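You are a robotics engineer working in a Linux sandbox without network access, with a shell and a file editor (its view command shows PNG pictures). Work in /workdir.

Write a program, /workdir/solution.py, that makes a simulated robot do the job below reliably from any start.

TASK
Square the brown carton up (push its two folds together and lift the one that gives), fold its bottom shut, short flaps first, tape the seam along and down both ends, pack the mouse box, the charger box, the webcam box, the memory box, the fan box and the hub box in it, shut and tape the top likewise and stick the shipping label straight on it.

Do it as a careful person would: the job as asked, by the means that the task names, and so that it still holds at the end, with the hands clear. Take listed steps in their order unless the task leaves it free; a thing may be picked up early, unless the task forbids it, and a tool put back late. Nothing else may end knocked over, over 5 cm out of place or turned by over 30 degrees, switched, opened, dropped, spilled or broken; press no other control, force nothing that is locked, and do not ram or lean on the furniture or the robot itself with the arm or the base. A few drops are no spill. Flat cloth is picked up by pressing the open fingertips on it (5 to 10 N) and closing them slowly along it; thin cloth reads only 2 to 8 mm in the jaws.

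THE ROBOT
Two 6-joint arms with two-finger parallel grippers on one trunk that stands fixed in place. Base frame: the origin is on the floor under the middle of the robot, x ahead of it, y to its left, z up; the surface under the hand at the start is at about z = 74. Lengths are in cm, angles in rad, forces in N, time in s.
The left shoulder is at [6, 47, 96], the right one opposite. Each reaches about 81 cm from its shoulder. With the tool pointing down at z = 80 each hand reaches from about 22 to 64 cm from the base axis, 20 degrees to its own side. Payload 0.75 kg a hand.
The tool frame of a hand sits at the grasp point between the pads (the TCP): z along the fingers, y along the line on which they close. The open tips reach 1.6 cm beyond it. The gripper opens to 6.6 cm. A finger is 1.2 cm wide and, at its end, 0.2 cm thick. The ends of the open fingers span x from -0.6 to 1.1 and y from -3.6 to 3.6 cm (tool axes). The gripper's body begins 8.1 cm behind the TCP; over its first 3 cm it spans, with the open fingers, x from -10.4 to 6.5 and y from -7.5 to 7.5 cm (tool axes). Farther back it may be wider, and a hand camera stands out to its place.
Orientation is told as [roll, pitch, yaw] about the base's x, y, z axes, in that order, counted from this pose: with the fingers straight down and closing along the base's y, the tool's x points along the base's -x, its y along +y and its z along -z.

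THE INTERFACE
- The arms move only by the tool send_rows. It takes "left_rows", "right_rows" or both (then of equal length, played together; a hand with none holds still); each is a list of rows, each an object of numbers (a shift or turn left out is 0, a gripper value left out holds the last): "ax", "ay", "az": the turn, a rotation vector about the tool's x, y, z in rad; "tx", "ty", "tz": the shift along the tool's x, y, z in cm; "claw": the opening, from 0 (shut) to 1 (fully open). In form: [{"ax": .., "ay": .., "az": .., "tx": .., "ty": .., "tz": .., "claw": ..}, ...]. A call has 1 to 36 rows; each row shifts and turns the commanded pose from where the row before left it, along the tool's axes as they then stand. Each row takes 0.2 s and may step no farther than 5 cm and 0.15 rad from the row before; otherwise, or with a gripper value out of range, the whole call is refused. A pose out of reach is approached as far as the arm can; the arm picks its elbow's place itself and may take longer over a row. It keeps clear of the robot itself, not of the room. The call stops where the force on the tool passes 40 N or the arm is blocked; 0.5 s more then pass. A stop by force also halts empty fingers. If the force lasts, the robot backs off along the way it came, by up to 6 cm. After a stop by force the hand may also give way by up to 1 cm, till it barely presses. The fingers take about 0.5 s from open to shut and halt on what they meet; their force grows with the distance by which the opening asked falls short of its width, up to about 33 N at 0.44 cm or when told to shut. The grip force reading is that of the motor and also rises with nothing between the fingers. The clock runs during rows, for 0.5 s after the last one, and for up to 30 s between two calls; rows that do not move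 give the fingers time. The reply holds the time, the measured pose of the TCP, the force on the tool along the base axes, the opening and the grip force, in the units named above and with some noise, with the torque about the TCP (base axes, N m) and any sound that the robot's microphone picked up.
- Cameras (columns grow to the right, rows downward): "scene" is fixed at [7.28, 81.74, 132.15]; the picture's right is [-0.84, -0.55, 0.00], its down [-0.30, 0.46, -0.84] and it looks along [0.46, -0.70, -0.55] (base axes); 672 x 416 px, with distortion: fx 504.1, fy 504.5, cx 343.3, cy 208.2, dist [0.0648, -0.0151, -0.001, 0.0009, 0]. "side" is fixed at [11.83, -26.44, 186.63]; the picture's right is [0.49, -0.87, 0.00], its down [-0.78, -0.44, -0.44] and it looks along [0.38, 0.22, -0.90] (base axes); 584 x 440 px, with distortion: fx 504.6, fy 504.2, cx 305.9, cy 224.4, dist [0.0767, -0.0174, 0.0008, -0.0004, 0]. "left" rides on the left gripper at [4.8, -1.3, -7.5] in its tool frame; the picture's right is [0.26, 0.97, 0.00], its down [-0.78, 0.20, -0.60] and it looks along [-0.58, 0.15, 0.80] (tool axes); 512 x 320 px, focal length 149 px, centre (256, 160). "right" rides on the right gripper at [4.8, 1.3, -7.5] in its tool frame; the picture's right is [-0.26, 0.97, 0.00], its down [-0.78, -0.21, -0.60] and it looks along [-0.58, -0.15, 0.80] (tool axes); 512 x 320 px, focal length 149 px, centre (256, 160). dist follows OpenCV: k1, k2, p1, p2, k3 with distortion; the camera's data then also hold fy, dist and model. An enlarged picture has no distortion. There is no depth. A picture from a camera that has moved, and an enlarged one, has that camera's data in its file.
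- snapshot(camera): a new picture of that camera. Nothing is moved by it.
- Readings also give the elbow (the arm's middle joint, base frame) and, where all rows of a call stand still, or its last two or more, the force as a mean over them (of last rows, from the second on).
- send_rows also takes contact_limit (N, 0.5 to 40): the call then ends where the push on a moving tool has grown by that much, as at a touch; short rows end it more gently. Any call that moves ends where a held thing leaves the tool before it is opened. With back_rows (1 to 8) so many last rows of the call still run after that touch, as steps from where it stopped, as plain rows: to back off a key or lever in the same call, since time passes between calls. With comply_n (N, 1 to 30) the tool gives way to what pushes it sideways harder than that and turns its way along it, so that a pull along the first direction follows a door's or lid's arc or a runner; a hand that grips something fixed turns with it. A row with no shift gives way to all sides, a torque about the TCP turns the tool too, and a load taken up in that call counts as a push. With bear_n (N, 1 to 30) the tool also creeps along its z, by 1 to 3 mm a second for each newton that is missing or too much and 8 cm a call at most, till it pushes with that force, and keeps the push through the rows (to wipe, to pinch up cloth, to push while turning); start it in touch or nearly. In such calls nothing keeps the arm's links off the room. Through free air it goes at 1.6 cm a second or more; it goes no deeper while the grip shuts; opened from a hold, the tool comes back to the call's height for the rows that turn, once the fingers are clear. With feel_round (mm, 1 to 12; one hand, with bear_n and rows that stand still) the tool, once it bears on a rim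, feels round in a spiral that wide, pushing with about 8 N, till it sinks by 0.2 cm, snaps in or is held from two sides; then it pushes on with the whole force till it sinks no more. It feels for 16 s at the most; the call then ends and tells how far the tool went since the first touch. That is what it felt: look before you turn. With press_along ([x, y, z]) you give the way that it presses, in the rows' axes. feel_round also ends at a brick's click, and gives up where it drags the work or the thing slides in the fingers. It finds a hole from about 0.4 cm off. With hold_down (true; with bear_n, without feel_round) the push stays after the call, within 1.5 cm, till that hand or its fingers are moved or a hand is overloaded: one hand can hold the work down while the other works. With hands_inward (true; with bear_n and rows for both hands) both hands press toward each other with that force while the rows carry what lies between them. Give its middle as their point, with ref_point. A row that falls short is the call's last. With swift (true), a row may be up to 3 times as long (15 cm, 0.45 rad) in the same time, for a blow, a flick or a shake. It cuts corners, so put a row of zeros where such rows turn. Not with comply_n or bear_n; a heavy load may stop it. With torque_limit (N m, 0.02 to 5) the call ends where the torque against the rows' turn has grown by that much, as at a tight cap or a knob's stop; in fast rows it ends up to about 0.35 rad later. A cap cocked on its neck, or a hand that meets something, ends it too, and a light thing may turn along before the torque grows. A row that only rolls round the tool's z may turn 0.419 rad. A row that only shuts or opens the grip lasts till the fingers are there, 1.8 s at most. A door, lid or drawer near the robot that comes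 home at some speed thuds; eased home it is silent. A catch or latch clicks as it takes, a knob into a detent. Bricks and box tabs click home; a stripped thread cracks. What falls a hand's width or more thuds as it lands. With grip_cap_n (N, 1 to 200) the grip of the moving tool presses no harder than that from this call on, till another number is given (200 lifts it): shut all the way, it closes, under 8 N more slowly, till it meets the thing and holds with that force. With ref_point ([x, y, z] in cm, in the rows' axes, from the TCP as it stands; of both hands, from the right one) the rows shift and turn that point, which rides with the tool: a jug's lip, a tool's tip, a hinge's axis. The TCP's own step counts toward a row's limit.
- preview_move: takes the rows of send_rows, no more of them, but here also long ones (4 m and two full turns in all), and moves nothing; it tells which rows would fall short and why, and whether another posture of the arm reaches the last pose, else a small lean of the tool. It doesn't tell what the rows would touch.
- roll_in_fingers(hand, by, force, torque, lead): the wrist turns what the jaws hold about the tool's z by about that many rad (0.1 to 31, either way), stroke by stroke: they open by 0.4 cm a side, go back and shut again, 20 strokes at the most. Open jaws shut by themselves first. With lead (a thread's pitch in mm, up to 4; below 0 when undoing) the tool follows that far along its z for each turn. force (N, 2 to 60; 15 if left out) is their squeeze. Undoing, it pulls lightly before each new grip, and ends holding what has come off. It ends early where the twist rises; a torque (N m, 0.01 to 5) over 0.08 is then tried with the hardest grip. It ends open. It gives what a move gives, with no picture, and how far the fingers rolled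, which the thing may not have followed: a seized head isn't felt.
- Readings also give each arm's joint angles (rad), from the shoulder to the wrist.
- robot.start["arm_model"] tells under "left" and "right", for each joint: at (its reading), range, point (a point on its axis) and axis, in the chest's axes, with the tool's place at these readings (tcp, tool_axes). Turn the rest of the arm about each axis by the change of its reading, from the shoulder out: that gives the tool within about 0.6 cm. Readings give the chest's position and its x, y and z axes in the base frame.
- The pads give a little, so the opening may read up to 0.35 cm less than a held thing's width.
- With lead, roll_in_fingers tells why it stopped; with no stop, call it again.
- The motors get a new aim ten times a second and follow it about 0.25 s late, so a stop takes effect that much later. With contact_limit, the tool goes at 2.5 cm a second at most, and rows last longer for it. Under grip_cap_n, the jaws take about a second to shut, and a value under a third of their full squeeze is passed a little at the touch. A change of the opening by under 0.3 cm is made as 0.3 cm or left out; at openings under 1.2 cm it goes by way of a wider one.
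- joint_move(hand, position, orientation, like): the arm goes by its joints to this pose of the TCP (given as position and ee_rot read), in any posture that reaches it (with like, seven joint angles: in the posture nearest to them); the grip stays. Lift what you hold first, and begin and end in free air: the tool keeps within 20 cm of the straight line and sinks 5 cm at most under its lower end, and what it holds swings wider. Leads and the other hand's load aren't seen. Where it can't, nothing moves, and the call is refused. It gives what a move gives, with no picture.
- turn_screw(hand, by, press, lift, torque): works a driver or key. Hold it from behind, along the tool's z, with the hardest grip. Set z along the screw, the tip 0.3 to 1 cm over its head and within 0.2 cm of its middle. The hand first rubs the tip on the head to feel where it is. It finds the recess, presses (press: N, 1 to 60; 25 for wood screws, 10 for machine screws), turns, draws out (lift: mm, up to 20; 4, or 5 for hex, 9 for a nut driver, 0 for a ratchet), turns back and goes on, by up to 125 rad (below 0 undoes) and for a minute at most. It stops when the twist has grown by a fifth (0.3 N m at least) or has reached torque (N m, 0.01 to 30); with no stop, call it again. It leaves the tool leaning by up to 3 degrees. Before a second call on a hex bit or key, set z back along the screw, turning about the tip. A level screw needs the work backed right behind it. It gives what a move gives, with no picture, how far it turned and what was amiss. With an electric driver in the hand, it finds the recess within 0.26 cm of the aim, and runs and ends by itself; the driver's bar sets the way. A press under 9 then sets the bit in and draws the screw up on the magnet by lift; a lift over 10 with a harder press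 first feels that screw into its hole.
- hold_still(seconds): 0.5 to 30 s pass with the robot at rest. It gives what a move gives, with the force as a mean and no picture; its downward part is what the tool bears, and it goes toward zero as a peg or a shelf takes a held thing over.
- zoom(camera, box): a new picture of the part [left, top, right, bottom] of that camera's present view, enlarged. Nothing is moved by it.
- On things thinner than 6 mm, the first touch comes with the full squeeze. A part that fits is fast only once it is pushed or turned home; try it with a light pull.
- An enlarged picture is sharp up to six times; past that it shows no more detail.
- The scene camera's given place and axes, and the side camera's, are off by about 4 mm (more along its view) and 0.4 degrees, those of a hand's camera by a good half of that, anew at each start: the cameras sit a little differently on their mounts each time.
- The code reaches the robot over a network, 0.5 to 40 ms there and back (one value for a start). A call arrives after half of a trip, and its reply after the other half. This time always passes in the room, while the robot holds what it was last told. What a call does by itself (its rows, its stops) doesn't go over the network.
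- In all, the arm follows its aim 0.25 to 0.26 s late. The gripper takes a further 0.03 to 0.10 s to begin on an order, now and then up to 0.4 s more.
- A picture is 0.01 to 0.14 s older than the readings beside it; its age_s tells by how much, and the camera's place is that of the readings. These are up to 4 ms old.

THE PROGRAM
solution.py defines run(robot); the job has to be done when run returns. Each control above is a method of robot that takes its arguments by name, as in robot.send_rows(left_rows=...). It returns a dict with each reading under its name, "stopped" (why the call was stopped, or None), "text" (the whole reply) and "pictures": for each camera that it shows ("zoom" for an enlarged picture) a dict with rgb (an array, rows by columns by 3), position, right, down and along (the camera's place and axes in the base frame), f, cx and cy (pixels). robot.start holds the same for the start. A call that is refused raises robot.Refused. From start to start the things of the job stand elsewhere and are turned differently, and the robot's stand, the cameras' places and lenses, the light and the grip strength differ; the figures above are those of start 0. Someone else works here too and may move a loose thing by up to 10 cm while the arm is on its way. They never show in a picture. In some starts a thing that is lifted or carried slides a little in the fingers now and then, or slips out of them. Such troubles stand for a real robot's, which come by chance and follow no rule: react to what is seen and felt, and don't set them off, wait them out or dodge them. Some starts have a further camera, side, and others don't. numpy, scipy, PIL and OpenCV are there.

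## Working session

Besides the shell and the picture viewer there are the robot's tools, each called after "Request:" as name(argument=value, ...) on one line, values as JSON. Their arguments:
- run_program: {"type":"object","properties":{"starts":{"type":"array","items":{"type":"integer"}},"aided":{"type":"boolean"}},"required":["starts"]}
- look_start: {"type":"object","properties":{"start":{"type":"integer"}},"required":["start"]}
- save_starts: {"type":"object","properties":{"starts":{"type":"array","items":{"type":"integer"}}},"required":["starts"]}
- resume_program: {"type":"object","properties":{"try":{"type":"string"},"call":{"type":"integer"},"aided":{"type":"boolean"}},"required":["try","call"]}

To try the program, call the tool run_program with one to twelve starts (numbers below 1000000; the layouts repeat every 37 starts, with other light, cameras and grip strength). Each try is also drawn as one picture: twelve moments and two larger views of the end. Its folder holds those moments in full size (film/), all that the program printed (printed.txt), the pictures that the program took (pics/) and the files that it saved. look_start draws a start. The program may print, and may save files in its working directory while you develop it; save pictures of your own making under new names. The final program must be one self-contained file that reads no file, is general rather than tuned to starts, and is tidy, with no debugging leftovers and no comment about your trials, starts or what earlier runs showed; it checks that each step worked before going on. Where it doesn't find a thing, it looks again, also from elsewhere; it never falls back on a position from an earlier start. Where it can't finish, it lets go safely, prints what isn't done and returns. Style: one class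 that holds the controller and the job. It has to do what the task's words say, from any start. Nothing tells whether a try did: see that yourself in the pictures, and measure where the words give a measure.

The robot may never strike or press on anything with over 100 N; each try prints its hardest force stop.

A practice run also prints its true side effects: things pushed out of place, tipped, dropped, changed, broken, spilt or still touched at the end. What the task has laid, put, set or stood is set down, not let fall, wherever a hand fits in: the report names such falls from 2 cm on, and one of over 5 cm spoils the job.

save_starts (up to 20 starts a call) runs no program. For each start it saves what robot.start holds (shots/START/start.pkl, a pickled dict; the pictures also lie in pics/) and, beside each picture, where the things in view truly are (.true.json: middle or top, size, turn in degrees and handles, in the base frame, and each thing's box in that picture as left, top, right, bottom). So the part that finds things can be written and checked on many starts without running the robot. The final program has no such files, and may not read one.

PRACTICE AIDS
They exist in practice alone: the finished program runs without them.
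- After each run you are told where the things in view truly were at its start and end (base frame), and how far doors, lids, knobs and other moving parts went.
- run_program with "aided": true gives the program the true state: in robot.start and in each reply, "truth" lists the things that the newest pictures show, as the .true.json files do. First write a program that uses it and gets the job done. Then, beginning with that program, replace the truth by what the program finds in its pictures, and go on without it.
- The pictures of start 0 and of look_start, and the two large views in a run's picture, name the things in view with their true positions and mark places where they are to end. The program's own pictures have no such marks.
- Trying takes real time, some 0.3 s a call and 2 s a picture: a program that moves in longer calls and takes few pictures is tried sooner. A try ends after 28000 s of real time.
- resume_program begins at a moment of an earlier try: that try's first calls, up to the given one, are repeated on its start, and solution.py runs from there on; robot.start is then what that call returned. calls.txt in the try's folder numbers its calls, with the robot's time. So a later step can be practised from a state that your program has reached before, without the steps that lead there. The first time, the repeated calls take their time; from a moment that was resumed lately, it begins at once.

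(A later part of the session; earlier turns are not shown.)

Request:
run_program(starts=[336,337,338,339,340,341,342,343,344,345,346,347], aided=true)

```text
start 336: the program ran to its end; ended at 1217 s after 843 calls; force stops 0; side effects: none; picture: runs/122_start336/film.png
truly, at the start (base frame, cm): brown carton middle [42.5, 5.9, 74.2], turned -77.0 degrees; mouse box middle [42.3, 24.4, 75.9], turned 79.0 degrees; brown carton inside top [38.2, 4.9, 82.3], turned -77.0 degrees; charger box middle [55.9, 46.9, 75.7], turned 85.0 degrees; webcam box middle [59.0, 33.6, 76.3], turned 60.0 degrees; memory box middle [46.5, 37.8, 75.0], turned -180.0 degrees; fan box middle [57.5, 20.2, 75.2], turned -49.0 degrees; hub box middle [35.9, 35.6, 75.2], turned -171.0 degrees; shipping label middle [61.4, -43.8, 81.5], turned -104.0 degrees; brown carton front bottom flap middle [33.6, 3.8, 74.2], turned to 0.0 degrees (shut 90.0, open 0.0); brown carton left bottom flap middle [33.3, 6.9, 74.8], turned to 0.0 degrees (shut 90.0, open 0.0); brown carton back bottom flap middle [37.2, -11.7, 75.1], turned to 0.0 degrees (shut 90.0, open 0.0); brown carton left wall middle [41.9, 8.8, 74.8], turned to 2.0 degrees (shut 90.0, open 0.0); brown carton back wall middle [46.1, -9.7, 75.1], turned to 178.0 degrees (shut 90.0, open 0.0); brown carton left top flap middle [50.4, 10.8, 74.8], turned to 0.0 degrees (shut 90.0, open 0.0); brown carton front top flap middle [51.4, 7.9, 74.2], turned to 0.0 degrees (shut 90.0, open 0.0)
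truly, at the end (base frame, cm): brown carton middle [37.6, -12.9, 79.2], turned 179.0 degrees; mouse box middle [37.7, -7.6, 76.2], turned 179.0 degrees; charger box middle [37.8, -7.2, 79.8], turned -1.0 degrees; webcam box middle [38.3, 0.6, 76.8], turned -92.0 degrees; memory box middle [31.2, -6.0, 75.7], turned 0.0 degrees; fan box middle [44.5, -8.8, 75.9], turned -2.0 degrees; hub box middle [43.8, -1.6, 75.9], turned -4.0 degrees; shipping label middle [37.9, -8.8, 84.5], turned -90.0 degrees
truly, parts that move: brown carton front bottom flap turns from 90 (shut) to 0 (open) degrees: 0 at the start, -1.6 to 90.3 on the way, 90 at the end; brown carton left bottom flap turns from 90 (shut) to 0 (open) degrees: 0 at the start, 0 to 141.9 on the way, 89.7 at the end; brown carton back bottom flap turns from 90 (shut) to 0 (open) degrees: 0 at the start, -2.5 to 90.3 on the way, 90 at the end; brown carton left wall turns from 90 (shut) to 0 (open) degrees: 2 at the start, 2 to 98.4 on the way, 90.2 at the end; brown carton back wall turns from 90 (shut) to 0 (open) degrees: 178 at the start, 45 to 178 on the way, 89.8 at the end; brown carton left top flap turns from 90 (shut) to 0 (open) degrees: 0 at the start, 0 to 146.2 on the way, 89.9 at the end; brown carton front top flap turns from 90 (shut) to 0 (open) degrees: 0 at the start, -153 to 90.3 on the way, 90.2 at the end; brown carton back top flap turns from 90 (shut) to 0 (open) degrees: 0 at the start, -151.8 to 90.3 on the way, 90.2 at the end
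Trouble: the arm stopped short (stopped in row 3 (left hand): the held thing left the tool; the commanded pose is now the measured one)

start 337: the program ran to its end; ended at 1259 s after 907 calls; force stops 0; side effects: none; picture: runs/122_start337/film.png
truly, at the start (base frame, cm): mouse box middle [33.2, 18.3, 75.9], turned -71.0 degrees; brown carton inside top [40.0, 1.3, 82.3], turned -91.0 degrees; charger box middle [42.4, 34.0, 75.7], turned -69.0 degrees; webcam box middle [63.4, 16.1, 76.3], turned -46.0 degrees; memory box middle [45.3, 21.3, 75.0], turned 156.0 degrees; fan box middle [65.4, -11.1, 75.2], turned 79.0 degrees; hub box middle [55.2, 27.7, 75.2], turned -3.0 degrees; shipping label middle [64.2, -56.7, 81.5], turned -97.0 degrees; brown carton back bottom flap middle [35.2, -14.6, 75.1], turned to 0.0 degrees (shut 90.0, open 0.0); brown carton right bottom flap middle [35.5, -17.6, 74.5], turned to -0.0 degrees (shut 90.0, open 0.0); brown carton back wall middle [44.3, -14.7, 75.1], turned to 178.0 degrees (shut 90.0, open 0.0); brown carton left bottom flap middle [35.8, 4.4, 74.8], turned to 0.0 degrees (shut 90.0, open 0.0); brown carton right wall middle [44.3, -17.8, 74.5], turned to 2.0 degrees (shut 90.0, open 0.0); brown carton left wall middle [44.5, 4.3, 74.8], turned to 2.0 degrees (shut 90.0, open 0.0); brown carton front bottom flap middle [35.3, 1.4, 74.2], turned to 0.0 degrees (shut 90.0, open 0.0); brown carton left top flap middle [53.3, 4.2, 74.8], turned to 0.0 degrees (shut 90.0, open 0.0)
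truly, at the end (base frame, cm): brown carton middle [37.7, -13.7, 79.2], turned 178.0 degrees; mouse box middle [37.8, -8.7, 76.2], turned -2.0 degrees; brown carton inside top [38.0, -5.6, 74.8], turned 178.0 degrees; charger box middle [38.3, -8.0, 79.8], turned -2.0 degrees; webcam box middle [38.5, -0.3, 77.0], turned 86.0 degrees; memory box middle [31.6, -7.1, 75.7], turned 176.0 degrees; fan box middle [44.6, -9.7, 75.9], turned -4.0 degrees; hub box middle [43.8, -2.4, 75.9], turned 176.0 degrees; shipping label middle [38.7, -9.7, 84.5], turned -91.0 degrees; red tape gun middle [42.9, -42.5, 76.9], turned -2.0 degrees
truly, parts that move: brown carton back bottom flap turns from 90 (shut) to 0 (open) degrees: 0 at the start, -3.5 to 90.3 on the way, 90 at the end; brown carton right bottom flap turns from 90 (shut) to 0 (open) degrees: -0 at the start, -0 to 140.7 on the way, 89.7 at the end; brown carton back wall turns from 90 (shut) to 0 (open) degrees: 178 at the start, 45 to 178 on the way, 89.2 at the end; brown carton left bottom flap turns from 90 (shut) to 0 (open) degrees: 0 at the start, 0 to 142.6 on the way, 89.7 at the end; brown carton right wall turns from 90 (shut) to 0 (open) degrees: 2 at the start, 2 to 135 on the way, 90.8 at the end; brown carton left wall turns from 90 (shut) to 0 (open) degrees: 2 at the start, 2 to 101.2 on the way, 90.8 at the end; brown carton front bottom flap turns from 90 (shut) to 0 (open) degrees: 0 at the start, -0.9 to 90.3 on the way, 90 at the end; brown carton left top flap turns from 90 (shut) to 0 (open) degrees: 0 at the start, 0 to 144.3 on the way, 89.9 at the end

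start 338: the program ran to its end; ended at 1225 s after 844 calls; force stops 0; side effects: none; picture: runs/122_start338/film.png
truly, at the start (base frame, cm): brown carton middle [41.7, -3.6, 74.2], turned -82.0 degrees; mouse box middle [34.0, 18.5, 75.9], turned 46.0 degrees; brown carton inside top [37.3, -4.2, 82.3], turned -82.0 degrees; charger box middle [35.3, 33.2, 75.7], turned -143.0 degrees; webcam box middle [60.9, 9.8, 76.3], turned 8.0 degrees; memory box middle [54.3, 34.9, 75.0], turned -154.0 degrees; fan box middle [51.9, 13.5, 75.2], turned -48.0 degrees; hub box middle [69.4, 30.0, 75.2], turned 24.0 degrees; shipping label middle [48.9, -55.9, 81.5], turned -86.0 degrees; brown carton left wall middle [41.3, -0.6, 74.8], turned to 2.0 degrees (shut 90.0, open 0.0); brown carton left bottom flap middle [32.6, -1.8, 74.8], turned to 0.0 degrees (shut 90.0, open 0.0); brown carton left top flap middle [49.9, 0.6, 74.8], turned to 0.0 degrees (shut 90.0, open 0.0); brown carton front bottom flap middle [32.7, -4.9, 74.2], turned to 0.0 degrees (shut 90.0, open 0.0); brown carton front top flap middle [50.7, -2.3, 74.2], turned to 0.0 degrees (shut 90.0, open 0.0); brown carton back bottom flap middle [34.9, -20.7, 75.1], turned to 0.0 degrees (shut 90.0, open 0.0); brown carton back wall middle [43.9, -19.4, 75.1], turned to 178.0 degrees (shut 90.0, open 0.0)
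truly, at the end (base frame, cm): brown carton middle [37.7, -13.3, 79.2], turned 180.0 degrees; mouse box middle [37.7, -7.8, 76.2], turned 179.0 degrees; brown carton inside top [37.7, -5.1, 74.8], turned 180.0 degrees; charger box middle [37.6, -7.7, 79.8], turned -1.0 degrees; webcam box middle [37.7, 0.1, 77.9], turned -94.0 degrees; memory box middle [31.4, -6.5, 75.7], turned 1.0 degrees; fan box middle [44.5, -9.1, 75.9], turned 179.0 degrees; hub box middle [43.5, -1.9, 75.9], turned 174.0 degrees; shipping label middle [38.0, -9.0, 84.5], turned -89.0 degrees; label feeder middle [51.5, -55.8, 77.7], turned -86.0 degrees; red tape gun middle [49.8, -40.0, 76.9], turned 4.0 degrees
truly, parts that move: brown carton left wall turns from 90 (shut) to 0 (open) degrees: 2 at the start, 2 to 98.5 on the way, 90.3 at the end; brown carton left bottom flap turns from 90 (shut) to 0 (open) degrees: 0 at the start, 0 to 141.3 on the way, 89.7 at the end; brown carton left top flap turns from 90 (shut) to 0 (open) degrees: 0 at the start, 0 to 143.7 on the way, 89.9 at the end; brown carton front bottom flap turns from 90 (shut) to 0 (open) degrees: 0 at the start, -0.8 to 90.3 on the way, 90 at the end; brown carton front top flap turns from 90 (shut) to 0 (open) degrees: 0 at the start, -152.8 to 90.3 on the way, 90.2 at the end; brown carton back bottom flap turns from 90 (shut) to 0 (open) degrees: 0 at the start, -2.6 to 90.3 on the way, 90 at the end; brown carton back wall turns from 90 (shut) to 0 (open) degrees: 178 at the start, 45 to 178 on the way, 89.7 at the end; brown carton back top flap turns from 90 (shut) to 0 (open) degrees: 0 at the start, -151.1 to 90.3 on the way, 90.2 at the end

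start 339: the program ran to its end; ended at 1234 s after 851 calls; force stops 0; side effects: none; picture: runs/122_start339/film.png
truly, at the start (base frame, cm): brown carton middle [43.0, 13.0, 74.2], turned -90.0 degrees; mouse box middle [49.8, 50.6, 75.9], turned -77.0 degrees; brown carton inside top [38.5, 13.0, 82.3], turned -90.0 degrees; charger box middle [32.5, 31.7, 75.7], turned 103.0 degrees; webcam box middle [48.8, 29.0, 76.3], turned 131.0 degrees; memory box middle [64.0, 42.2, 75.0], turned 107.0 degrees; fan box middle [36.4, 49.2, 75.2], turned 29.0 degrees; hub box middle [64.3, 8.3, 75.2], turned -172.0 degrees; shipping label middle [53.5, -37.5, 81.5], turned -90.0 degrees; brown carton back bottom flap middle [33.9, -3.0, 75.1], turned to 0.0 degrees (shut 90.0, open 0.0); brown carton front bottom flap middle [33.9, 13.0, 74.2], turned to 0.0 degrees (shut 90.0, open 0.0); brown carton back wall middle [43.0, -3.0, 75.1], turned to 178.0 degrees (shut 90.0, open 0.0); brown carton left bottom flap middle [34.3, 16.0, 74.8], turned to 0.0 degrees (shut 90.0, open 0.0); brown carton left wall middle [43.0, 16.0, 74.8], turned to 2.0 degrees (shut 90.0, open 0.0); brown carton back top flap middle [52.1, -3.0, 75.1], turned to 0.0 degrees (shut 90.0, open 0.0); brown carton front top flap middle [52.1, 13.0, 74.2], turned to 0.0 degrees (shut 90.0, open 0.0)
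truly, at the end (base frame, cm): brown carton middle [38.2, -13.5, 79.2], turned 179.0 degrees; mouse box middle [38.0, -8.3, 76.2], turned 0.0 degrees; brown carton inside top [38.3, -5.3, 74.8], turned 179.0 degrees; charger box middle [38.2, -7.9, 79.8], turned 179.0 degrees; webcam box middle [38.4, 0.1, 77.0], turned -92.0 degrees; memory box middle [31.9, -6.8, 75.7], turned 178.0 degrees; fan box middle [44.9, -9.2, 75.9], turned 86.0 degrees; hub box middle [44.1, -2.0, 75.9], turned 1.0 degrees; shipping label middle [38.7, -9.2, 84.5], turned -90.0 degrees; label feeder middle [56.1, -37.5, 77.7], turned -90.0 degrees
truly, parts that move: brown carton back bottom flap turns from 90 (shut) to 0 (open) degrees: 0 at the start, -2.6 to 90.3 on the way, 90 at the end; brown carton front bottom flap turns from 90 (shut) to 0 (open) degrees: 0 at the start, -0.1 to 90.3 on the way, 90 at the end; brown carton back wall turns from 90 (shut) to 0 (open) degrees: 178 at the start, 45 to 178 on the way, 89.8 at the end; brown carton left bottom flap turns from 90 (shut) to 0 (open) degrees: 0 at the start, 0 to 142.1 on the way, 89.7 at the end; brown carton left wall turns from 90 (shut) to 0 (open) degrees: 2 at the start, 2 to 100.4 on the way, 90.2 at the end; brown carton back top flap turns from 90 (shut) to 0 (open) degrees: 0 at the start, -149.7 to 90.3 on the way, 90.1 at the end; brown carton front top flap turns from 90 (shut) to 0 (open) degrees: 0 at the start, -152.1 to 90.3 on the way, 90.2 at the end; brown carton left top flap turns from 90 (shut) to 0 (open) degrees: 0 at the start, 0 to 145.5 on the way, 89.9 at the end

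start 340: the program ran to its end; ended at 1124 s after 656 calls; force stops 0; side effects: none; picture: runs/122_start340/film.png
truly, at the start (base frame, cm): brown carton middle [38.3, 10.3, 74.2], turned -70.0 degrees; mouse box middle [47.7, 34.4, 75.9], turned -76.0 degrees; brown carton inside top [34.1, 8.8, 82.3], turned -70.0 degrees; charger box middle [32.4, 45.8, 75.7], turned 35.0 degrees; webcam box middle [61.7, 29.8, 76.3], turned -133.0 degrees; memory box middle [44.0, 44.7, 75.0], turned -122.0 degrees; fan box middle [53.6, 48.4, 75.2], turned -87.0 degrees; hub box middle [60.6, 19.7, 75.2], turned -98.0 degrees; shipping label middle [61.9, -39.9, 81.5], turned -82.0 degrees; brown carton back bottom flap middle [35.1, -7.8, 75.1], turned to 0.0 degrees (shut 90.0, open 0.0); brown carton front bottom flap middle [29.7, 7.3, 74.2], turned to 0.0 degrees (shut 90.0, open 0.0); brown carton left bottom flap middle [29.1, 10.2, 74.8], turned to 0.0 degrees (shut 90.0, open 0.0); brown carton back wall middle [43.7, -4.8, 75.1], turned to 178.0 degrees (shut 90.0, open 0.0); brown carton left wall middle [37.3, 13.1, 74.8], turned to 2.0 degrees (shut 90.0, open 0.0); brown carton back top flap middle [52.3, -1.7, 75.1], turned to 0.0 degrees (shut 90.0, open 0.0); brown carton left top flap middle [45.6, 16.1, 74.8], turned to 0.0 degrees (shut 90.0, open 0.0)
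truly, at the end (base frame, cm): brown carton middle [48.4, 19.3, 74.2], turned -100.0 degrees; mouse box middle [34.1, 58.4, 75.9], turned 0.0 degrees; brown carton inside top [44.0, 20.1, 82.3], turned -100.0 degrees; charger box middle [32.4, 45.8, 75.7], turned 35.0 degrees; webcam box middle [59.6, 55.6, 76.3], turned 61.0 degrees; memory box middle [44.0, 44.7, 75.0], turned -122.0 degrees; fan box middle [53.6, 48.4, 75.2], turned -87.0 degrees; hub box middle [43.2, 57.1, 75.2], turned -30.0 degrees; shipping label middle [61.9, -39.9, 81.5], turned -82.0 degrees; red tape gun middle [40.9, -31.2, 76.9], turned 0.0 degrees; brown carton left bottom flap middle [40.4, 24.4, 77.3], turned to 0.9 degrees (shut 90.0, open 0.0)
truly, parts that move: brown carton back bottom flap turns from 90 (shut) to 0 (open) degrees: 0 at the start, 0 to 0 on the way, 0 at the end; brown carton front bottom flap turns from 90 (shut) to 0 (open) degrees: 0 at the start, -0.1 to 0.3 on the way, 0.2 at the end; brown carton left bottom flap turns from 90 (shut) to 0 (open) degrees: 0 at the start, 0 to 1 on the way, 0.9 at the end; brown carton back wall turns from 90 (shut) to 0 (open) degrees: 178 at the start, 95 to 178 on the way, 159.3 at the end; brown carton left wall turns from 90 (shut) to 0 (open) degrees: 2 at the start, 2 to 85 on the way, 20.7 at the end; brown carton back top flap turns from 90 (shut) to 0 (open) degrees: 0 at the start, 0 to 0 on the way, 0 at the end; brown carton left top flap turns from 90 (shut) to 0 (open) degrees: 0 at the start, 0 to 0 on the way, 0 at the end; brown carton front top flap turns from 90 (shut) to 0 (open) degrees: 0 at the start, 0 to 0.1 on the way, 0 at the end
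Trouble: the carton is not to be seen
Trouble: the carton is not to be seen
Trouble: the carton is not to be seen
Trouble: the carton is not to be seen
Trouble: the carton is not to be seen
Trouble: the carton is not to be seen
Trouble: the carton is not to be seen
Not done: square the carton up; stand it up; fold the short bottom flaps; shut and tape the bottom; turn the carton over; spread its long flaps; pack the hub box; pack the fan box; pack the memory box; pack the webcam box; pack the mouse box; pack the charger box; fold the short top flaps; push the carton to the tape gun; shut and tape the top; peel the label off; lay it on the carton; press it down; take the hands away

start 341: the program ran to its end; ended at 1237 s after 857 calls; force stops 0; side effects: none; picture: runs/122_start341/film.png
truly, at the start (base frame, cm): brown carton middle [43.0, 8.0, 74.2], turned -90.0 degrees; mouse box middle [33.2, 27.2, 75.9], turned 12.0 degrees; brown carton inside top [38.5, 8.0, 82.3], turned -90.0 degrees; charger box middle [30.3, 40.2, 75.7], turned 48.0 degrees; webcam box middle [51.0, 28.0, 76.3], turned -36.0 degrees; memory box middle [66.5, 32.8, 75.0], turned 133.0 degrees; fan box middle [45.7, 41.0, 75.2], turned 129.0 degrees; hub box middle [63.4, 43.7, 75.2], turned 66.0 degrees; shipping label middle [53.5, -42.5, 81.5], turned -90.0 degrees; brown carton back bottom flap middle [33.9, -8.0, 75.1], turned to 0.0 degrees (shut 90.0, open 0.0); brown carton front bottom flap middle [33.9, 8.0, 74.2], turned to 0.0 degrees (shut 90.0, open 0.0); brown carton back wall middle [43.0, -8.0, 75.1], turned to 178.0 degrees (shut 90.0, open 0.0); brown carton left bottom flap middle [34.3, 11.0, 74.8], turned to 0.0 degrees (shut 90.0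, open 0.0); brown carton left wall middle [43.0, 11.0, 74.8], turned to 2.0 degrees (shut 90.0, open 0.0); brown carton back top flap middle [52.1, -8.0, 75.1], turned to 0.0 degrees (shut 90.0, open 0.0); brown carton front top flap middle [52.1, 8.0, 74.2], turned to 0.0 degrees (shut 90.0, open 0.0)
truly, at the end (base frame, cm): brown carton middle [37.7, -13.0, 79.2], turned 179.0 degrees; mouse box middle [38.1, -7.9, 76.2], turned 179.0 degrees; charger box middle [38.1, -7.4, 79.8], turned 179.0 degrees; webcam box middle [38.5, 0.4, 76.8], turned 86.0 degrees; memory box middle [31.5, -6.1, 75.7], turned 178.0 degrees; fan box middle [44.9, -8.8, 75.9], turned -1.0 degrees; hub box middle [44.1, -1.6, 75.9], turned 179.0 degrees; shipping label middle [38.3, -8.8, 84.5], turned -89.0 degrees; label feeder middle [56.1, -42.5, 77.7], turned -90.0 degrees; red tape gun middle [45.0, -27.0, 76.9], turned 0.0 degrees
truly, parts that move: brown carton back bottom flap turns from 90 (shut) to 0 (open) degrees: 0 at the start, -3.3 to 90.3 on the way, 90 at the end; brown carton front bottom flap turns from 90 (shut) to 0 (open) degrees: 0 at the start, -1 to 90.3 on the way, 90 at the end; brown carton back wall turns from 90 (shut) to 0 (open) degrees: 178 at the start, 45 to 178 on the way, 88.7 at the end; brown carton left bottom flap turns from 90 (shut) to 0 (open) degrees: 0 at the start, 0 to 143.3 on the way, 89.7 at the end; brown carton left wall turns from 90 (shut) to 0 (open) degrees: 2 at the start, 2 to 98.2 on the way, 91.3 at the end; brown carton back top flap turns from 90 (shut) to 0 (open) degrees: 0 at the start, -152.9 to 90.3 on the way, 90.2 at the end; brown carton front top flap turns from 90 (shut) to 0 (open) degrees: 0 at the start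, -151.5 to 90.3 on the way, 90.2 at the end; brown carton left top flap turns from 90 (shut) to 0 (open) degrees: 0 at the start, 0 to 146.1 on the way, 89.9 at the end

start 342: the program ran to its end; ended at 1258 s after 921 calls; force stops 0; side effects: none; picture: runs/122_start342/film.png
truly, at the start (base frame, cm): brown carton middle [40.9, 15.3, 74.2], turned -82.0 degrees; mouse box middle [39.3, 37.3, 75.9], turned 123.0 degrees; brown carton inside top [36.5, 14.7, 82.3], turned -82.0 degrees; charger box middle [37.7, 55.3, 75.7], turned -169.0 degrees; webcam box middle [62.6, 10.4, 76.3], turned -96.0 degrees; memory box middle [67.7, 36.6, 75.0], turned -47.0 degrees; fan box middle [51.7, 38.1, 75.2], turned -90.0 degrees; hub box middle [54.6, 57.9, 75.2], turned 49.0 degrees; shipping label middle [47.3, -32.7, 81.5], turned -85.0 degrees; brown carton back bottom flap middle [34.0, -1.8, 75.1], turned to 0.0 degrees (shut 90.0, open 0.0); brown carton front bottom flap middle [31.9, 14.1, 74.2], turned to 0.0 degrees (shut 90.0, open 0.0); brown carton left bottom flap middle [31.9, 17.1, 74.8], turned to 0.0 degrees (shut 90.0, open 0.0); brown carton back wall middle [43.1, -0.6, 75.1], turned to 178.0 degrees (shut 90.0, open 0.0); brown carton left wall middle [40.5, 18.2, 74.8], turned to 2.0 degrees (shut 90.0, open 0.0); brown carton back top flap middle [52.1, 0.6, 75.1], turned to 0.0 degrees (shut 90.0, open 0.0); brown carton front top flap middle [50.0, 16.5, 74.2], turned to 0.0 degrees (shut 90.0, open 0.0)
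truly, at the end (base frame, cm): brown carton middle [37.9, -11.5, 79.2], turned 179.0 degrees; mouse box middle [38.0, -6.5, 76.2], turned 178.0 degrees; brown carton inside top [38.0, -3.3, 74.8], turned 179.0 degrees; charger box middle [38.2, -6.3, 79.8], turned -2.0 degrees; webcam box middle [38.3, 2.1, 77.0], turned 88.0 degrees; memory box middle [31.6, -4.9, 75.7], turned 1.0 degrees; fan box middle [44.5, -7.6, 75.9], turned 90.0 degrees; hub box middle [44.4, -0.7, 75.9], turned -5.0 degrees; shipping label middle [38.4, -7.4, 84.5], turned -91.0 degrees; label feeder middle [49.9, -32.4, 77.7], turned -85.0 degrees
truly, parts that move: brown carton back bottom flap turns from 90 (shut) to 0 (open) degrees: 0 at the start, -2.6 to 90.3 on the way, 90 at the end; brown carton front bottom flap turns from 90 (shut) to 0 (open) degrees: 0 at the start, -0.1 to 90.3 on the way, 90 at the end; brown carton left bottom flap turns from 90 (shut) to 0 (open) degrees: 0 at the start, 0 to 142.7 on the way, 89.7 at the end; brown carton back wall turns from 90 (shut) to 0 (open) degrees: 178 at the start, 45 to 178 on the way, 89.6 at the end; brown carton left wall turns from 90 (shut) to 0 (open) degrees: 2 at the start, 2 to 100.2 on the way, 90.4 at the end; brown carton back top flap turns from 90 (shut) to 0 (open) degrees: 0 at the start, -150.3 to 90.3 on the way, 90.2 at the end; brown carton front top flap turns from 90 (shut) to 0 (open) degrees: 0 at the start, -148.5 to 90.3 on the way, 90.2 at the end; brown carton left top flap turns from 90 (shut) to 0 (open) degrees: 0 at the start, 0 to 143.6 on the way, 89.9 at the end
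Trouble: the webcam box has slid in the fingers

start 343: the program ran to its end; ended at 1181 s after 835 calls; force stops 0; side effects: none; picture: runs/122_start343/film.png
truly, at the start (base frame, cm): brown carton middle [41.1, 10.6, 74.2], turned -91.0 degrees; mouse box middle [70.8, 46.6, 75.9], turned 119.0 degrees; brown carton inside top [36.6, 10.7, 82.3], turned -91.0 degrees; charger box middle [42.2, 31.9, 75.7], turned 55.0 degrees; webcam box middle [52.8, 47.9, 76.3], turned -32.0 degrees; memory box middle [36.9, 43.9, 75.0], turned -102.0 degrees; fan box middle [61.3, 27.3, 75.2], turned -67.0 degrees; hub box middle [70.7, 33.9, 75.2], turned 109.0 degrees; shipping label middle [62.4, -37.4, 81.5], turned -89.0 degrees; brown carton back bottom flap middle [31.7, -5.3, 75.1], turned to 0.0 degrees (shut 90.0, open 0.0); brown carton back wall middle [40.9, -5.4, 75.1], turned to 178.0 degrees (shut 90.0, open 0.0); brown carton front bottom flap middle [31.9, 10.7, 74.2], turned to 0.0 degrees (shut 90.0, open 0.0); brown carton left bottom flap middle [32.4, 13.7, 74.8], turned to 0.0 degrees (shut 90.0, open 0.0); brown carton left wall middle [41.1, 13.6, 74.8], turned to 2.0 degrees (shut 90.0, open 0.0); brown carton back top flap middle [50.0, -5.5, 75.1], turned to 0.0 degrees (shut 90.0, open 0.0); brown carton front top flap middle [50.2, 10.5, 74.2], turned to 0.0 degrees (shut 90.0, open 0.0)
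truly, at the end (base frame, cm): brown carton middle [36.9, -11.0, 79.2], turned 177.0 degrees; mouse box middle [37.1, -5.8, 76.2], turned 176.0 degrees; brown carton inside top [37.3, -2.8, 74.8], turned 177.0 degrees; charger box middle [37.3, -5.4, 79.8], turned 177.0 degrees; webcam box middle [38.1, 2.5, 77.0], turned 86.0 degrees; memory box middle [31.2, -4.0, 75.7], turned 175.0 degrees; fan box middle [44.1, -7.5, 75.9], turned -5.0 degrees; hub box middle [43.3, 0.1, 75.9], turned 173.0 degrees; shipping label middle [37.4, -6.8, 84.5], turned -93.0 degrees
truly, parts that move: brown carton back bottom flap turns from 90 (shut) to 0 (open) degrees: 0 at the start, -3.1 to 90.3 on the way, 90 at the end; brown carton back wall turns from 90 (shut) to 0 (open) degrees: 178 at the start, 45 to 178 on the way, 88.4 at the end; brown carton front bottom flap turns from 90 (shut) to 0 (open) degrees: 0 at the start, -0.8 to 90.3 on the way, 90 at the end; brown carton left bottom flap turns from 90 (shut) to 0 (open) degrees: 0 at the start, 0 to 143.3 on the way, 89.7 at the end; brown carton left wall turns from 90 (shut) to 0 (open) degrees: 2 at the start, 2 to 97.6 on the way, 91.6 at the end; brown carton back top flap turns from 90 (shut) to 0 (open) degrees: 0 at the start, -151.8 to 90.3 on the way, 90.2 at the end; brown carton front top flap turns from 90 (shut) to 0 (open) degrees: 0 at the start, -150.9 to 90.3 on the way, 90.2 at the end; brown carton left top flap turns from 90 (shut) to 0 (open) degrees: 0 at the start, 0 to 146 on the way, 89.9 at the end

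start 344: the program ran to its end; ended at 1198 s after 852 calls; force stops 0; side effects: none; picture: runs/122_start344/film.png
truly, at the start (base frame, cm): mouse box middle [31.7, 37.5, 75.9], turned -166.0 degrees; brown carton inside top [38.5, 13.0, 82.3], turned -90.0 degrees; charger box middle [34.0, 50.0, 75.7], turned -77.0 degrees; webcam box middle [46.8, 29.4, 76.3], turned -106.0 degrees; memory box middle [62.6, 34.1, 75.0], turned -77.0 degrees; fan box middle [65.3, 11.9, 75.2], turned 164.0 degrees; hub box middle [56.7, 46.6, 75.2], turned -32.0 degrees; shipping label middle [53.5, -37.5, 81.5], turned -90.0 degrees; brown carton back bottom flap middle [33.9, -3.0, 75.1], turned to 0.0 degrees (shut 90.0, open 0.0); brown carton right bottom flap middle [34.3, -6.0, 74.5], turned to -0.0 degrees (shut 90.0, open 0.0); brown carton back wall middle [43.0, -3.0, 75.1], turned to 178.0 degrees (shut 90.0, open 0.0); brown carton right wall middle [43.0, -6.0, 74.5], turned to 2.0 degrees (shut 90.0, open 0.0); brown carton front bottom flap middle [33.9, 13.0, 74.2], turned to 0.0 degrees (shut 90.0, open 0.0); brown carton left bottom flap middle [34.3, 16.0, 74.8], turned to 0.0 degrees (shut 90.0, open 0.0); brown carton back top flap middle [52.1, -3.0, 75.1], turned to 0.0 degrees (shut 90.0, open 0.0); brown carton left wall middle [43.0, 16.0, 74.8], turned to 2.0 degrees (shut 90.0, open 0.0)
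truly, at the end (base frame, cm): brown carton middle [37.6, -13.3, 79.2], turned 179.0 degrees; mouse box middle [37.6, -8.1, 76.2], turned -1.0 degrees; brown carton inside top [37.6, -5.2, 74.8], turned 179.0 degrees; charger box middle [37.5, -7.5, 79.8], turned -1.0 degrees; webcam box middle [37.9, 0.2, 77.0], turned 88.0 degrees; memory box middle [31.4, -6.6, 75.7], turned 0.0 degrees; fan box middle [44.3, -9.1, 75.9], turned -92.0 degrees; hub box middle [43.7, -1.8, 75.9], turned 1.0 degrees; shipping label middle [37.8, -9.4, 84.5], turned -89.0 degrees; label feeder middle [56.2, -37.5, 77.7], turned -90.0 degrees
truly, parts that move: brown carton back bottom flap turns from 90 (shut) to 0 (open) degrees: 0 at the start, -2.6 to 90.3 on the way, 90 at the end; brown carton right bottom flap turns from 90 (shut) to 0 (open) degrees: -0 at the start, -0 to 141.1 on the way, 89.7 at the end; brown carton back wall turns from 90 (shut) to 0 (open) degrees: 178 at the start, 45 to 178 on the way, 89.8 at the end; brown carton right wall turns from 90 (shut) to 0 (open) degrees: 2 at the start, 2 to 135 on the way, 90.2 at the end; brown carton front bottom flap turns from 90 (shut) to 0 (open) degrees: 0 at the start, -0.1 to 90.3 on the way, 90 at the end; brown carton left bottom flap turns from 90 (shut) to 0 (open) degrees: 0 at the start, 0 to 142.2 on the way, 89.7 at the end; brown carton back top flap turns from 90 (shut) to 0 (open) degrees: 0 at the start, -149.5 to 90.3 on the way, 90.2 at the end; brown carton left wall turns from 90 (shut) to 0 (open) degrees: 2 at the start, 2 to 97.6 on the way, 90.2 at the end

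start 345: the program ran to its end; ended at 1338 s after 926 calls; force stops 0; side effects: none; picture: runs/122_start345/film.png
truly, at the start (base frame, cm): brown carton middle [42.7, 14.2, 74.2], turned -79.0 degrees; mouse box middle [45.2, 34.8, 75.9], turned -5.0 degrees; brown carton inside top [38.3, 13.4, 82.3], turned -79.0 degrees; charger box middle [37.0, 39.4, 75.7], turned 168.0 degrees; webcam box middle [60.9, 26.9, 76.3], turned 173.0 degrees; memory box middle [56.4, 44.4, 75.0], turned 91.0 degrees; fan box middle [64.3, 8.5, 75.2], turned 72.0 degrees; hub box middle [50.3, 56.2, 75.2], turned 157.0 degrees; shipping label middle [57.4, -37.9, 81.5], turned -97.0 degrees; brown carton back bottom flap middle [36.8, -3.2, 75.1], turned to 0.0 degrees (shut 90.0, open 0.0); brown carton back wall middle [45.8, -1.5, 75.1], turned to 178.0 degrees (shut 90.0, open 0.0); brown carton front bottom flap middle [33.7, 12.5, 74.2], turned to 0.0 degrees (shut 90.0, open 0.0); brown carton left bottom flap middle [33.6, 15.5, 74.8], turned to 0.0 degrees (shut 90.0, open 0.0); brown carton back top flap middle [54.7, 0.3, 75.1], turned to 0.0 degrees (shut 90.0, open 0.0); brown carton left wall middle [42.1, 17.2, 74.8], turned to 2.0 degrees (shut 90.0, open 0.0); red tape gun middle [46.1, -21.1, 76.9], turned -5.0 degrees
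truly, at the end (base frame, cm): brown carton middle [37.0, -11.8, 79.2], turned 179.0 degrees; mouse box middle [37.0, -6.7, 76.2], turned 179.0 degrees; charger box middle [37.4, -6.0, 79.8], turned 179.0 degrees; webcam box middle [37.7, 1.7, 77.0], turned 87.0 degrees; memory box middle [31.0, -5.3, 75.7], turned -2.0 degrees; fan box middle [44.0, -7.6, 75.9], turned 179.0 degrees; hub box middle [43.1, -0.1, 75.9], turned 178.0 degrees; shipping label middle [37.4, -7.6, 84.5], turned -91.0 degrees
truly, parts that move: brown carton back bottom flap turns from 90 (shut) to 0 (open) degrees: 0 at the start, -6 to 90.3 on the way, 90 at the end; brown carton back wall turns from 90 (shut) to 0 (open) degrees: 178 at the start, 45 to 178 on the way, 89.6 at the end; brown carton front bottom flap turns from 90 (shut) to 0 (open) degrees: 0 at the start, -0.1 to 90.3 on the way, 90 at the end; brown carton left bottom flap turns from 90 (shut) to 0 (open) degrees: 0 at the start, 0 to 144 on the way, 89.7 at the end; brown carton back top flap turns from 90 (shut) to 0 (open) degrees: 0 at the start, -150.9 to 90.3 on the way, 90.2 at the end; brown carton left wall turns from 90 (shut) to 0 (open) degrees: 2 at the start, 2 to 92.3 on the way, 90.4 at the end; brown carton left top flap turns from 90 (shut) to 0 (open) degrees: 0 at the start, -0.1 to 146.1 on the way, 90 at the end; brown carton front top flap turns from 90 (shut) to 0 (open) degrees: 0 at the start, -153.5 to 90.3 on the way, 90.2 at the end
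Trouble: the arm stopped short (stopped in row 3 (left hand): the held thing left the tool; the commanded pose is now the measured one)
Trouble: the arm stopped short (stopped in row 3 (left hand): the held thing left the tool; the commanded pose is now the measured one)

start 346: the program ran to its end; ended at 1228 s after 851 calls; force stops 0; side effects: none; picture: runs/122_start346/film.png
truly, at the start (base frame, cm): brown carton middle [43.0, 13.0, 74.2], turned -90.0 degrees; mouse box middle [36.3, 51.5, 75.9], turned 82.0 degrees; brown carton inside top [38.5, 13.0, 82.3], turned -90.0 degrees; charger box middle [33.3, 34.2, 75.7], turned -180.0 degrees; webcam box middle [63.3, 13.4, 76.3], turned 50.0 degrees; memory box middle [54.4, 48.2, 75.0], turned 23.0 degrees; fan box middle [57.9, 30.4, 75.2], turned -148.0 degrees; hub box middle [66.3, 43.0, 75.2], turned 111.0 degrees; shipping label middle [53.5, -37.5, 81.5], turned -90.0 degrees; brown carton back bottom flap middle [33.9, -3.0, 75.1], turned to 0.0 degrees (shut 90.0, open 0.0); brown carton front bottom flap middle [33.9, 13.0, 74.2], turned to 0.0 degrees (shut 90.0, open 0.0); brown carton left bottom flap middle [34.3, 16.0, 74.8], turned to 0.0 degrees (shut 90.0, open 0.0); brown carton back wall middle [43.0, -3.0, 75.1], turned to 178.0 degrees (shut 90.0, open 0.0); brown carton left wall middle [43.0, 16.0, 74.8], turned to 2.0 degrees (shut 90.0, open 0.0); brown carton back top flap middle [52.1, -3.0, 75.1], turned to 0.0 degrees (shut 90.0, open 0.0); brown carton front top flap middle [52.1, 13.0, 74.2], turned to 0.0 degrees (shut 90.0, open 0.0)
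truly, at the end (base frame, cm): brown carton middle [36.8, -13.8, 79.2], turned 179.0 degrees; mouse box middle [37.0, -8.7, 76.2], turned 179.0 degrees; brown carton inside top [36.9, -5.6, 74.8], turned 179.0 degrees; charger box middle [36.9, -8.2, 79.8], turned -2.0 degrees; webcam box middle [37.5, -0.3, 77.0], turned -93.0 degrees; memory box middle [30.7, -6.9, 75.7], turned -180.0 degrees; fan box middle [44.1, -9.7, 75.9], turned 0.0 degrees; hub box middle [43.2, -2.6, 75.9], turned 178.0 degrees; shipping label middle [37.0, -9.6, 84.5], turned -90.0 degrees; label feeder middle [56.1, -37.5, 77.7], turned -90.0 degrees
truly, parts that move: brown carton back bottom flap turns from 90 (shut) to 0 (open) degrees: 0 at the start, -3 to 90.3 on the way, 90 at the end; brown carton front bottom flap turns from 90 (shut) to 0 (open) degrees: 0 at the start, -0.6 to 90.3 on the way, 90 at the end; brown carton left bottom flap turns from 90 (shut) to 0 (open) degrees: 0 at the start, 0 to 143 on the way, 89.7 at the end; brown carton back wall turns from 90 (shut) to 0 (open) degrees: 178 at the start, 45 to 178 on the way, 89.4 at the end; brown carton left wall turns from 90 (shut) to 0 (open) degrees: 2 at the start, 2 to 100.5 on the way, 90.6 at the end; brown carton back top flap turns from 90 (shut) to 0 (open) degrees: 0 at the start, -149.8 to 90.3 on the way, 90.1 at the end; brown carton front top flap turns from 90 (shut) to 0 (open) degrees: 0 at the start, -152.3 to 90.3 on the way, 90.2 at the end; brown carton left top flap turns from 90 (shut) to 0 (open) degrees: 0 at the start, 0 to 145.9 on the way, 89.9 at the end

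start 347: the program ran to its end; ended at 1905 s after 1339 calls; force stops 0; side effects: none; picture: runs/122_start347/film.png
truly, at the start (base frame, cm): mouse box middle [38.3, 47.8, 75.9], turned 64.0 degrees; brown carton inside top [42.6, 4.0, 82.3], turned -83.0 degrees; charger box middle [60.6, 35.9, 75.7], turned -113.0 degrees; webcam box middle [57.0, 26.3, 76.3], turned -121.0 degrees; memory box middle [46.4, 36.6, 75.0], turned 88.0 degrees; fan box middle [43.7, 20.8, 75.2], turned -85.0 degrees; hub box middle [35.7, 27.0, 75.2], turned -25.0 degrees; shipping label middle [59.3, -50.2, 81.5], turned -117.0 degrees; brown carton left bottom flap middle [38.0, 6.5, 74.8], turned to 0.0 degrees (shut 90.0, open 0.0); brown carton back bottom flap middle [39.8, -12.5, 75.1], turned to 0.0 degrees (shut 90.0, open 0.0); brown carton left wall middle [46.7, 7.5, 74.8], turned to 2.0 degrees (shut 90.0, open 0.0); brown carton front bottom flap middle [37.9, 3.4, 74.2], turned to 0.0 degrees (shut 90.0, open 0.0); brown carton right bottom flap middle [40.5, -15.4, 74.5], turned to -0.0 degrees (shut 90.0, open 0.0); brown carton left top flap middle [55.4, 8.4, 74.8], turned to 0.0 degrees (shut 90.0, open 0.0); brown carton back wall middle [48.8, -11.4, 75.1], turned to 178.0 degrees (shut 90.0, open 0.0); brown carton front top flap middle [56.1, 5.5, 74.2], turned to 0.0 degrees (shut 90.0, open 0.0)
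truly, at the end (base frame, cm): brown carton middle [37.9, -10.9, 79.2], turned 175.0 degrees; mouse box middle [38.3, -5.9, 76.2], turned 174.0 degrees; brown carton inside top [38.7, -2.7, 74.8], turned 175.0 degrees; charger box middle [38.6, -5.4, 79.8], turned -5.0 degrees; webcam box middle [39.7, 2.4, 77.0], turned -98.0 degrees; memory box middle [32.4, -4.0, 75.7], turned 174.0 degrees; fan box middle [45.5, -7.6, 75.9], turned -5.0 degrees; hub box middle [45.0, -0.1, 75.9], turned 176.0 degrees; shipping label middle [38.7, -6.8, 84.5], turned -96.0 degrees; red tape gun middle [42.6, -31.5, 76.9], turned -6.0 degrees; label feeder middle [61.6, -51.4, 77.7], turned -117.0 degrees
truly, parts that move: brown carton left bottom flap turns from 90 (shut) to 0 (open) degrees: 0 at the start, 0 to 142.2 on the way, 89.7 at the end; brown carton back bottom flap turns from 90 (shut) to 0 (open) degrees: 0 at the start, -3.1 to 90.3 on the way, 90 at the end; brown carton left wall turns from 90 (shut) to 0 (open) degrees: 2 at the start, 2 to 98 on the way, 91 at the end; brown carton front bottom flap turns from 90 (shut) to 0 (open) degrees: 0 at the start, -0.9 to 90.3 on the way, 90 at the end; brown carton right bottom flap turns from 90 (shut) to 0 (open) degrees: -0 at the start, -0 to 142.4 on the way, 89.7 at the end; brown carton left top flap turns from 90 (shut) to 0 (open) degrees: 0 at the start, 0 to 144.3 on the way, 89.9 at the end; brown carton back wall turns from 90 (shut) to 0 (open) degrees: 178 at the start, 45 to 178 on the way, 89 at the end; brown carton front top flap turns from 90 (shut) to 0 (open) degrees: 0 at the start, -151.4 to 90.3 on the way, 90.2 at the end
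Trouble: the arm stopped short (stopped in row 6 (right hand): the held thing left the tool; the commanded pose is now the measured one)
Trouble: the tape does not run all along the seam and down both ends
Trouble: the tape does not run all along the seam and down both ends
Trouble: the roller finds no hold on the end of the carton
Trouble: the roller finds no hold on the end of the carton
```

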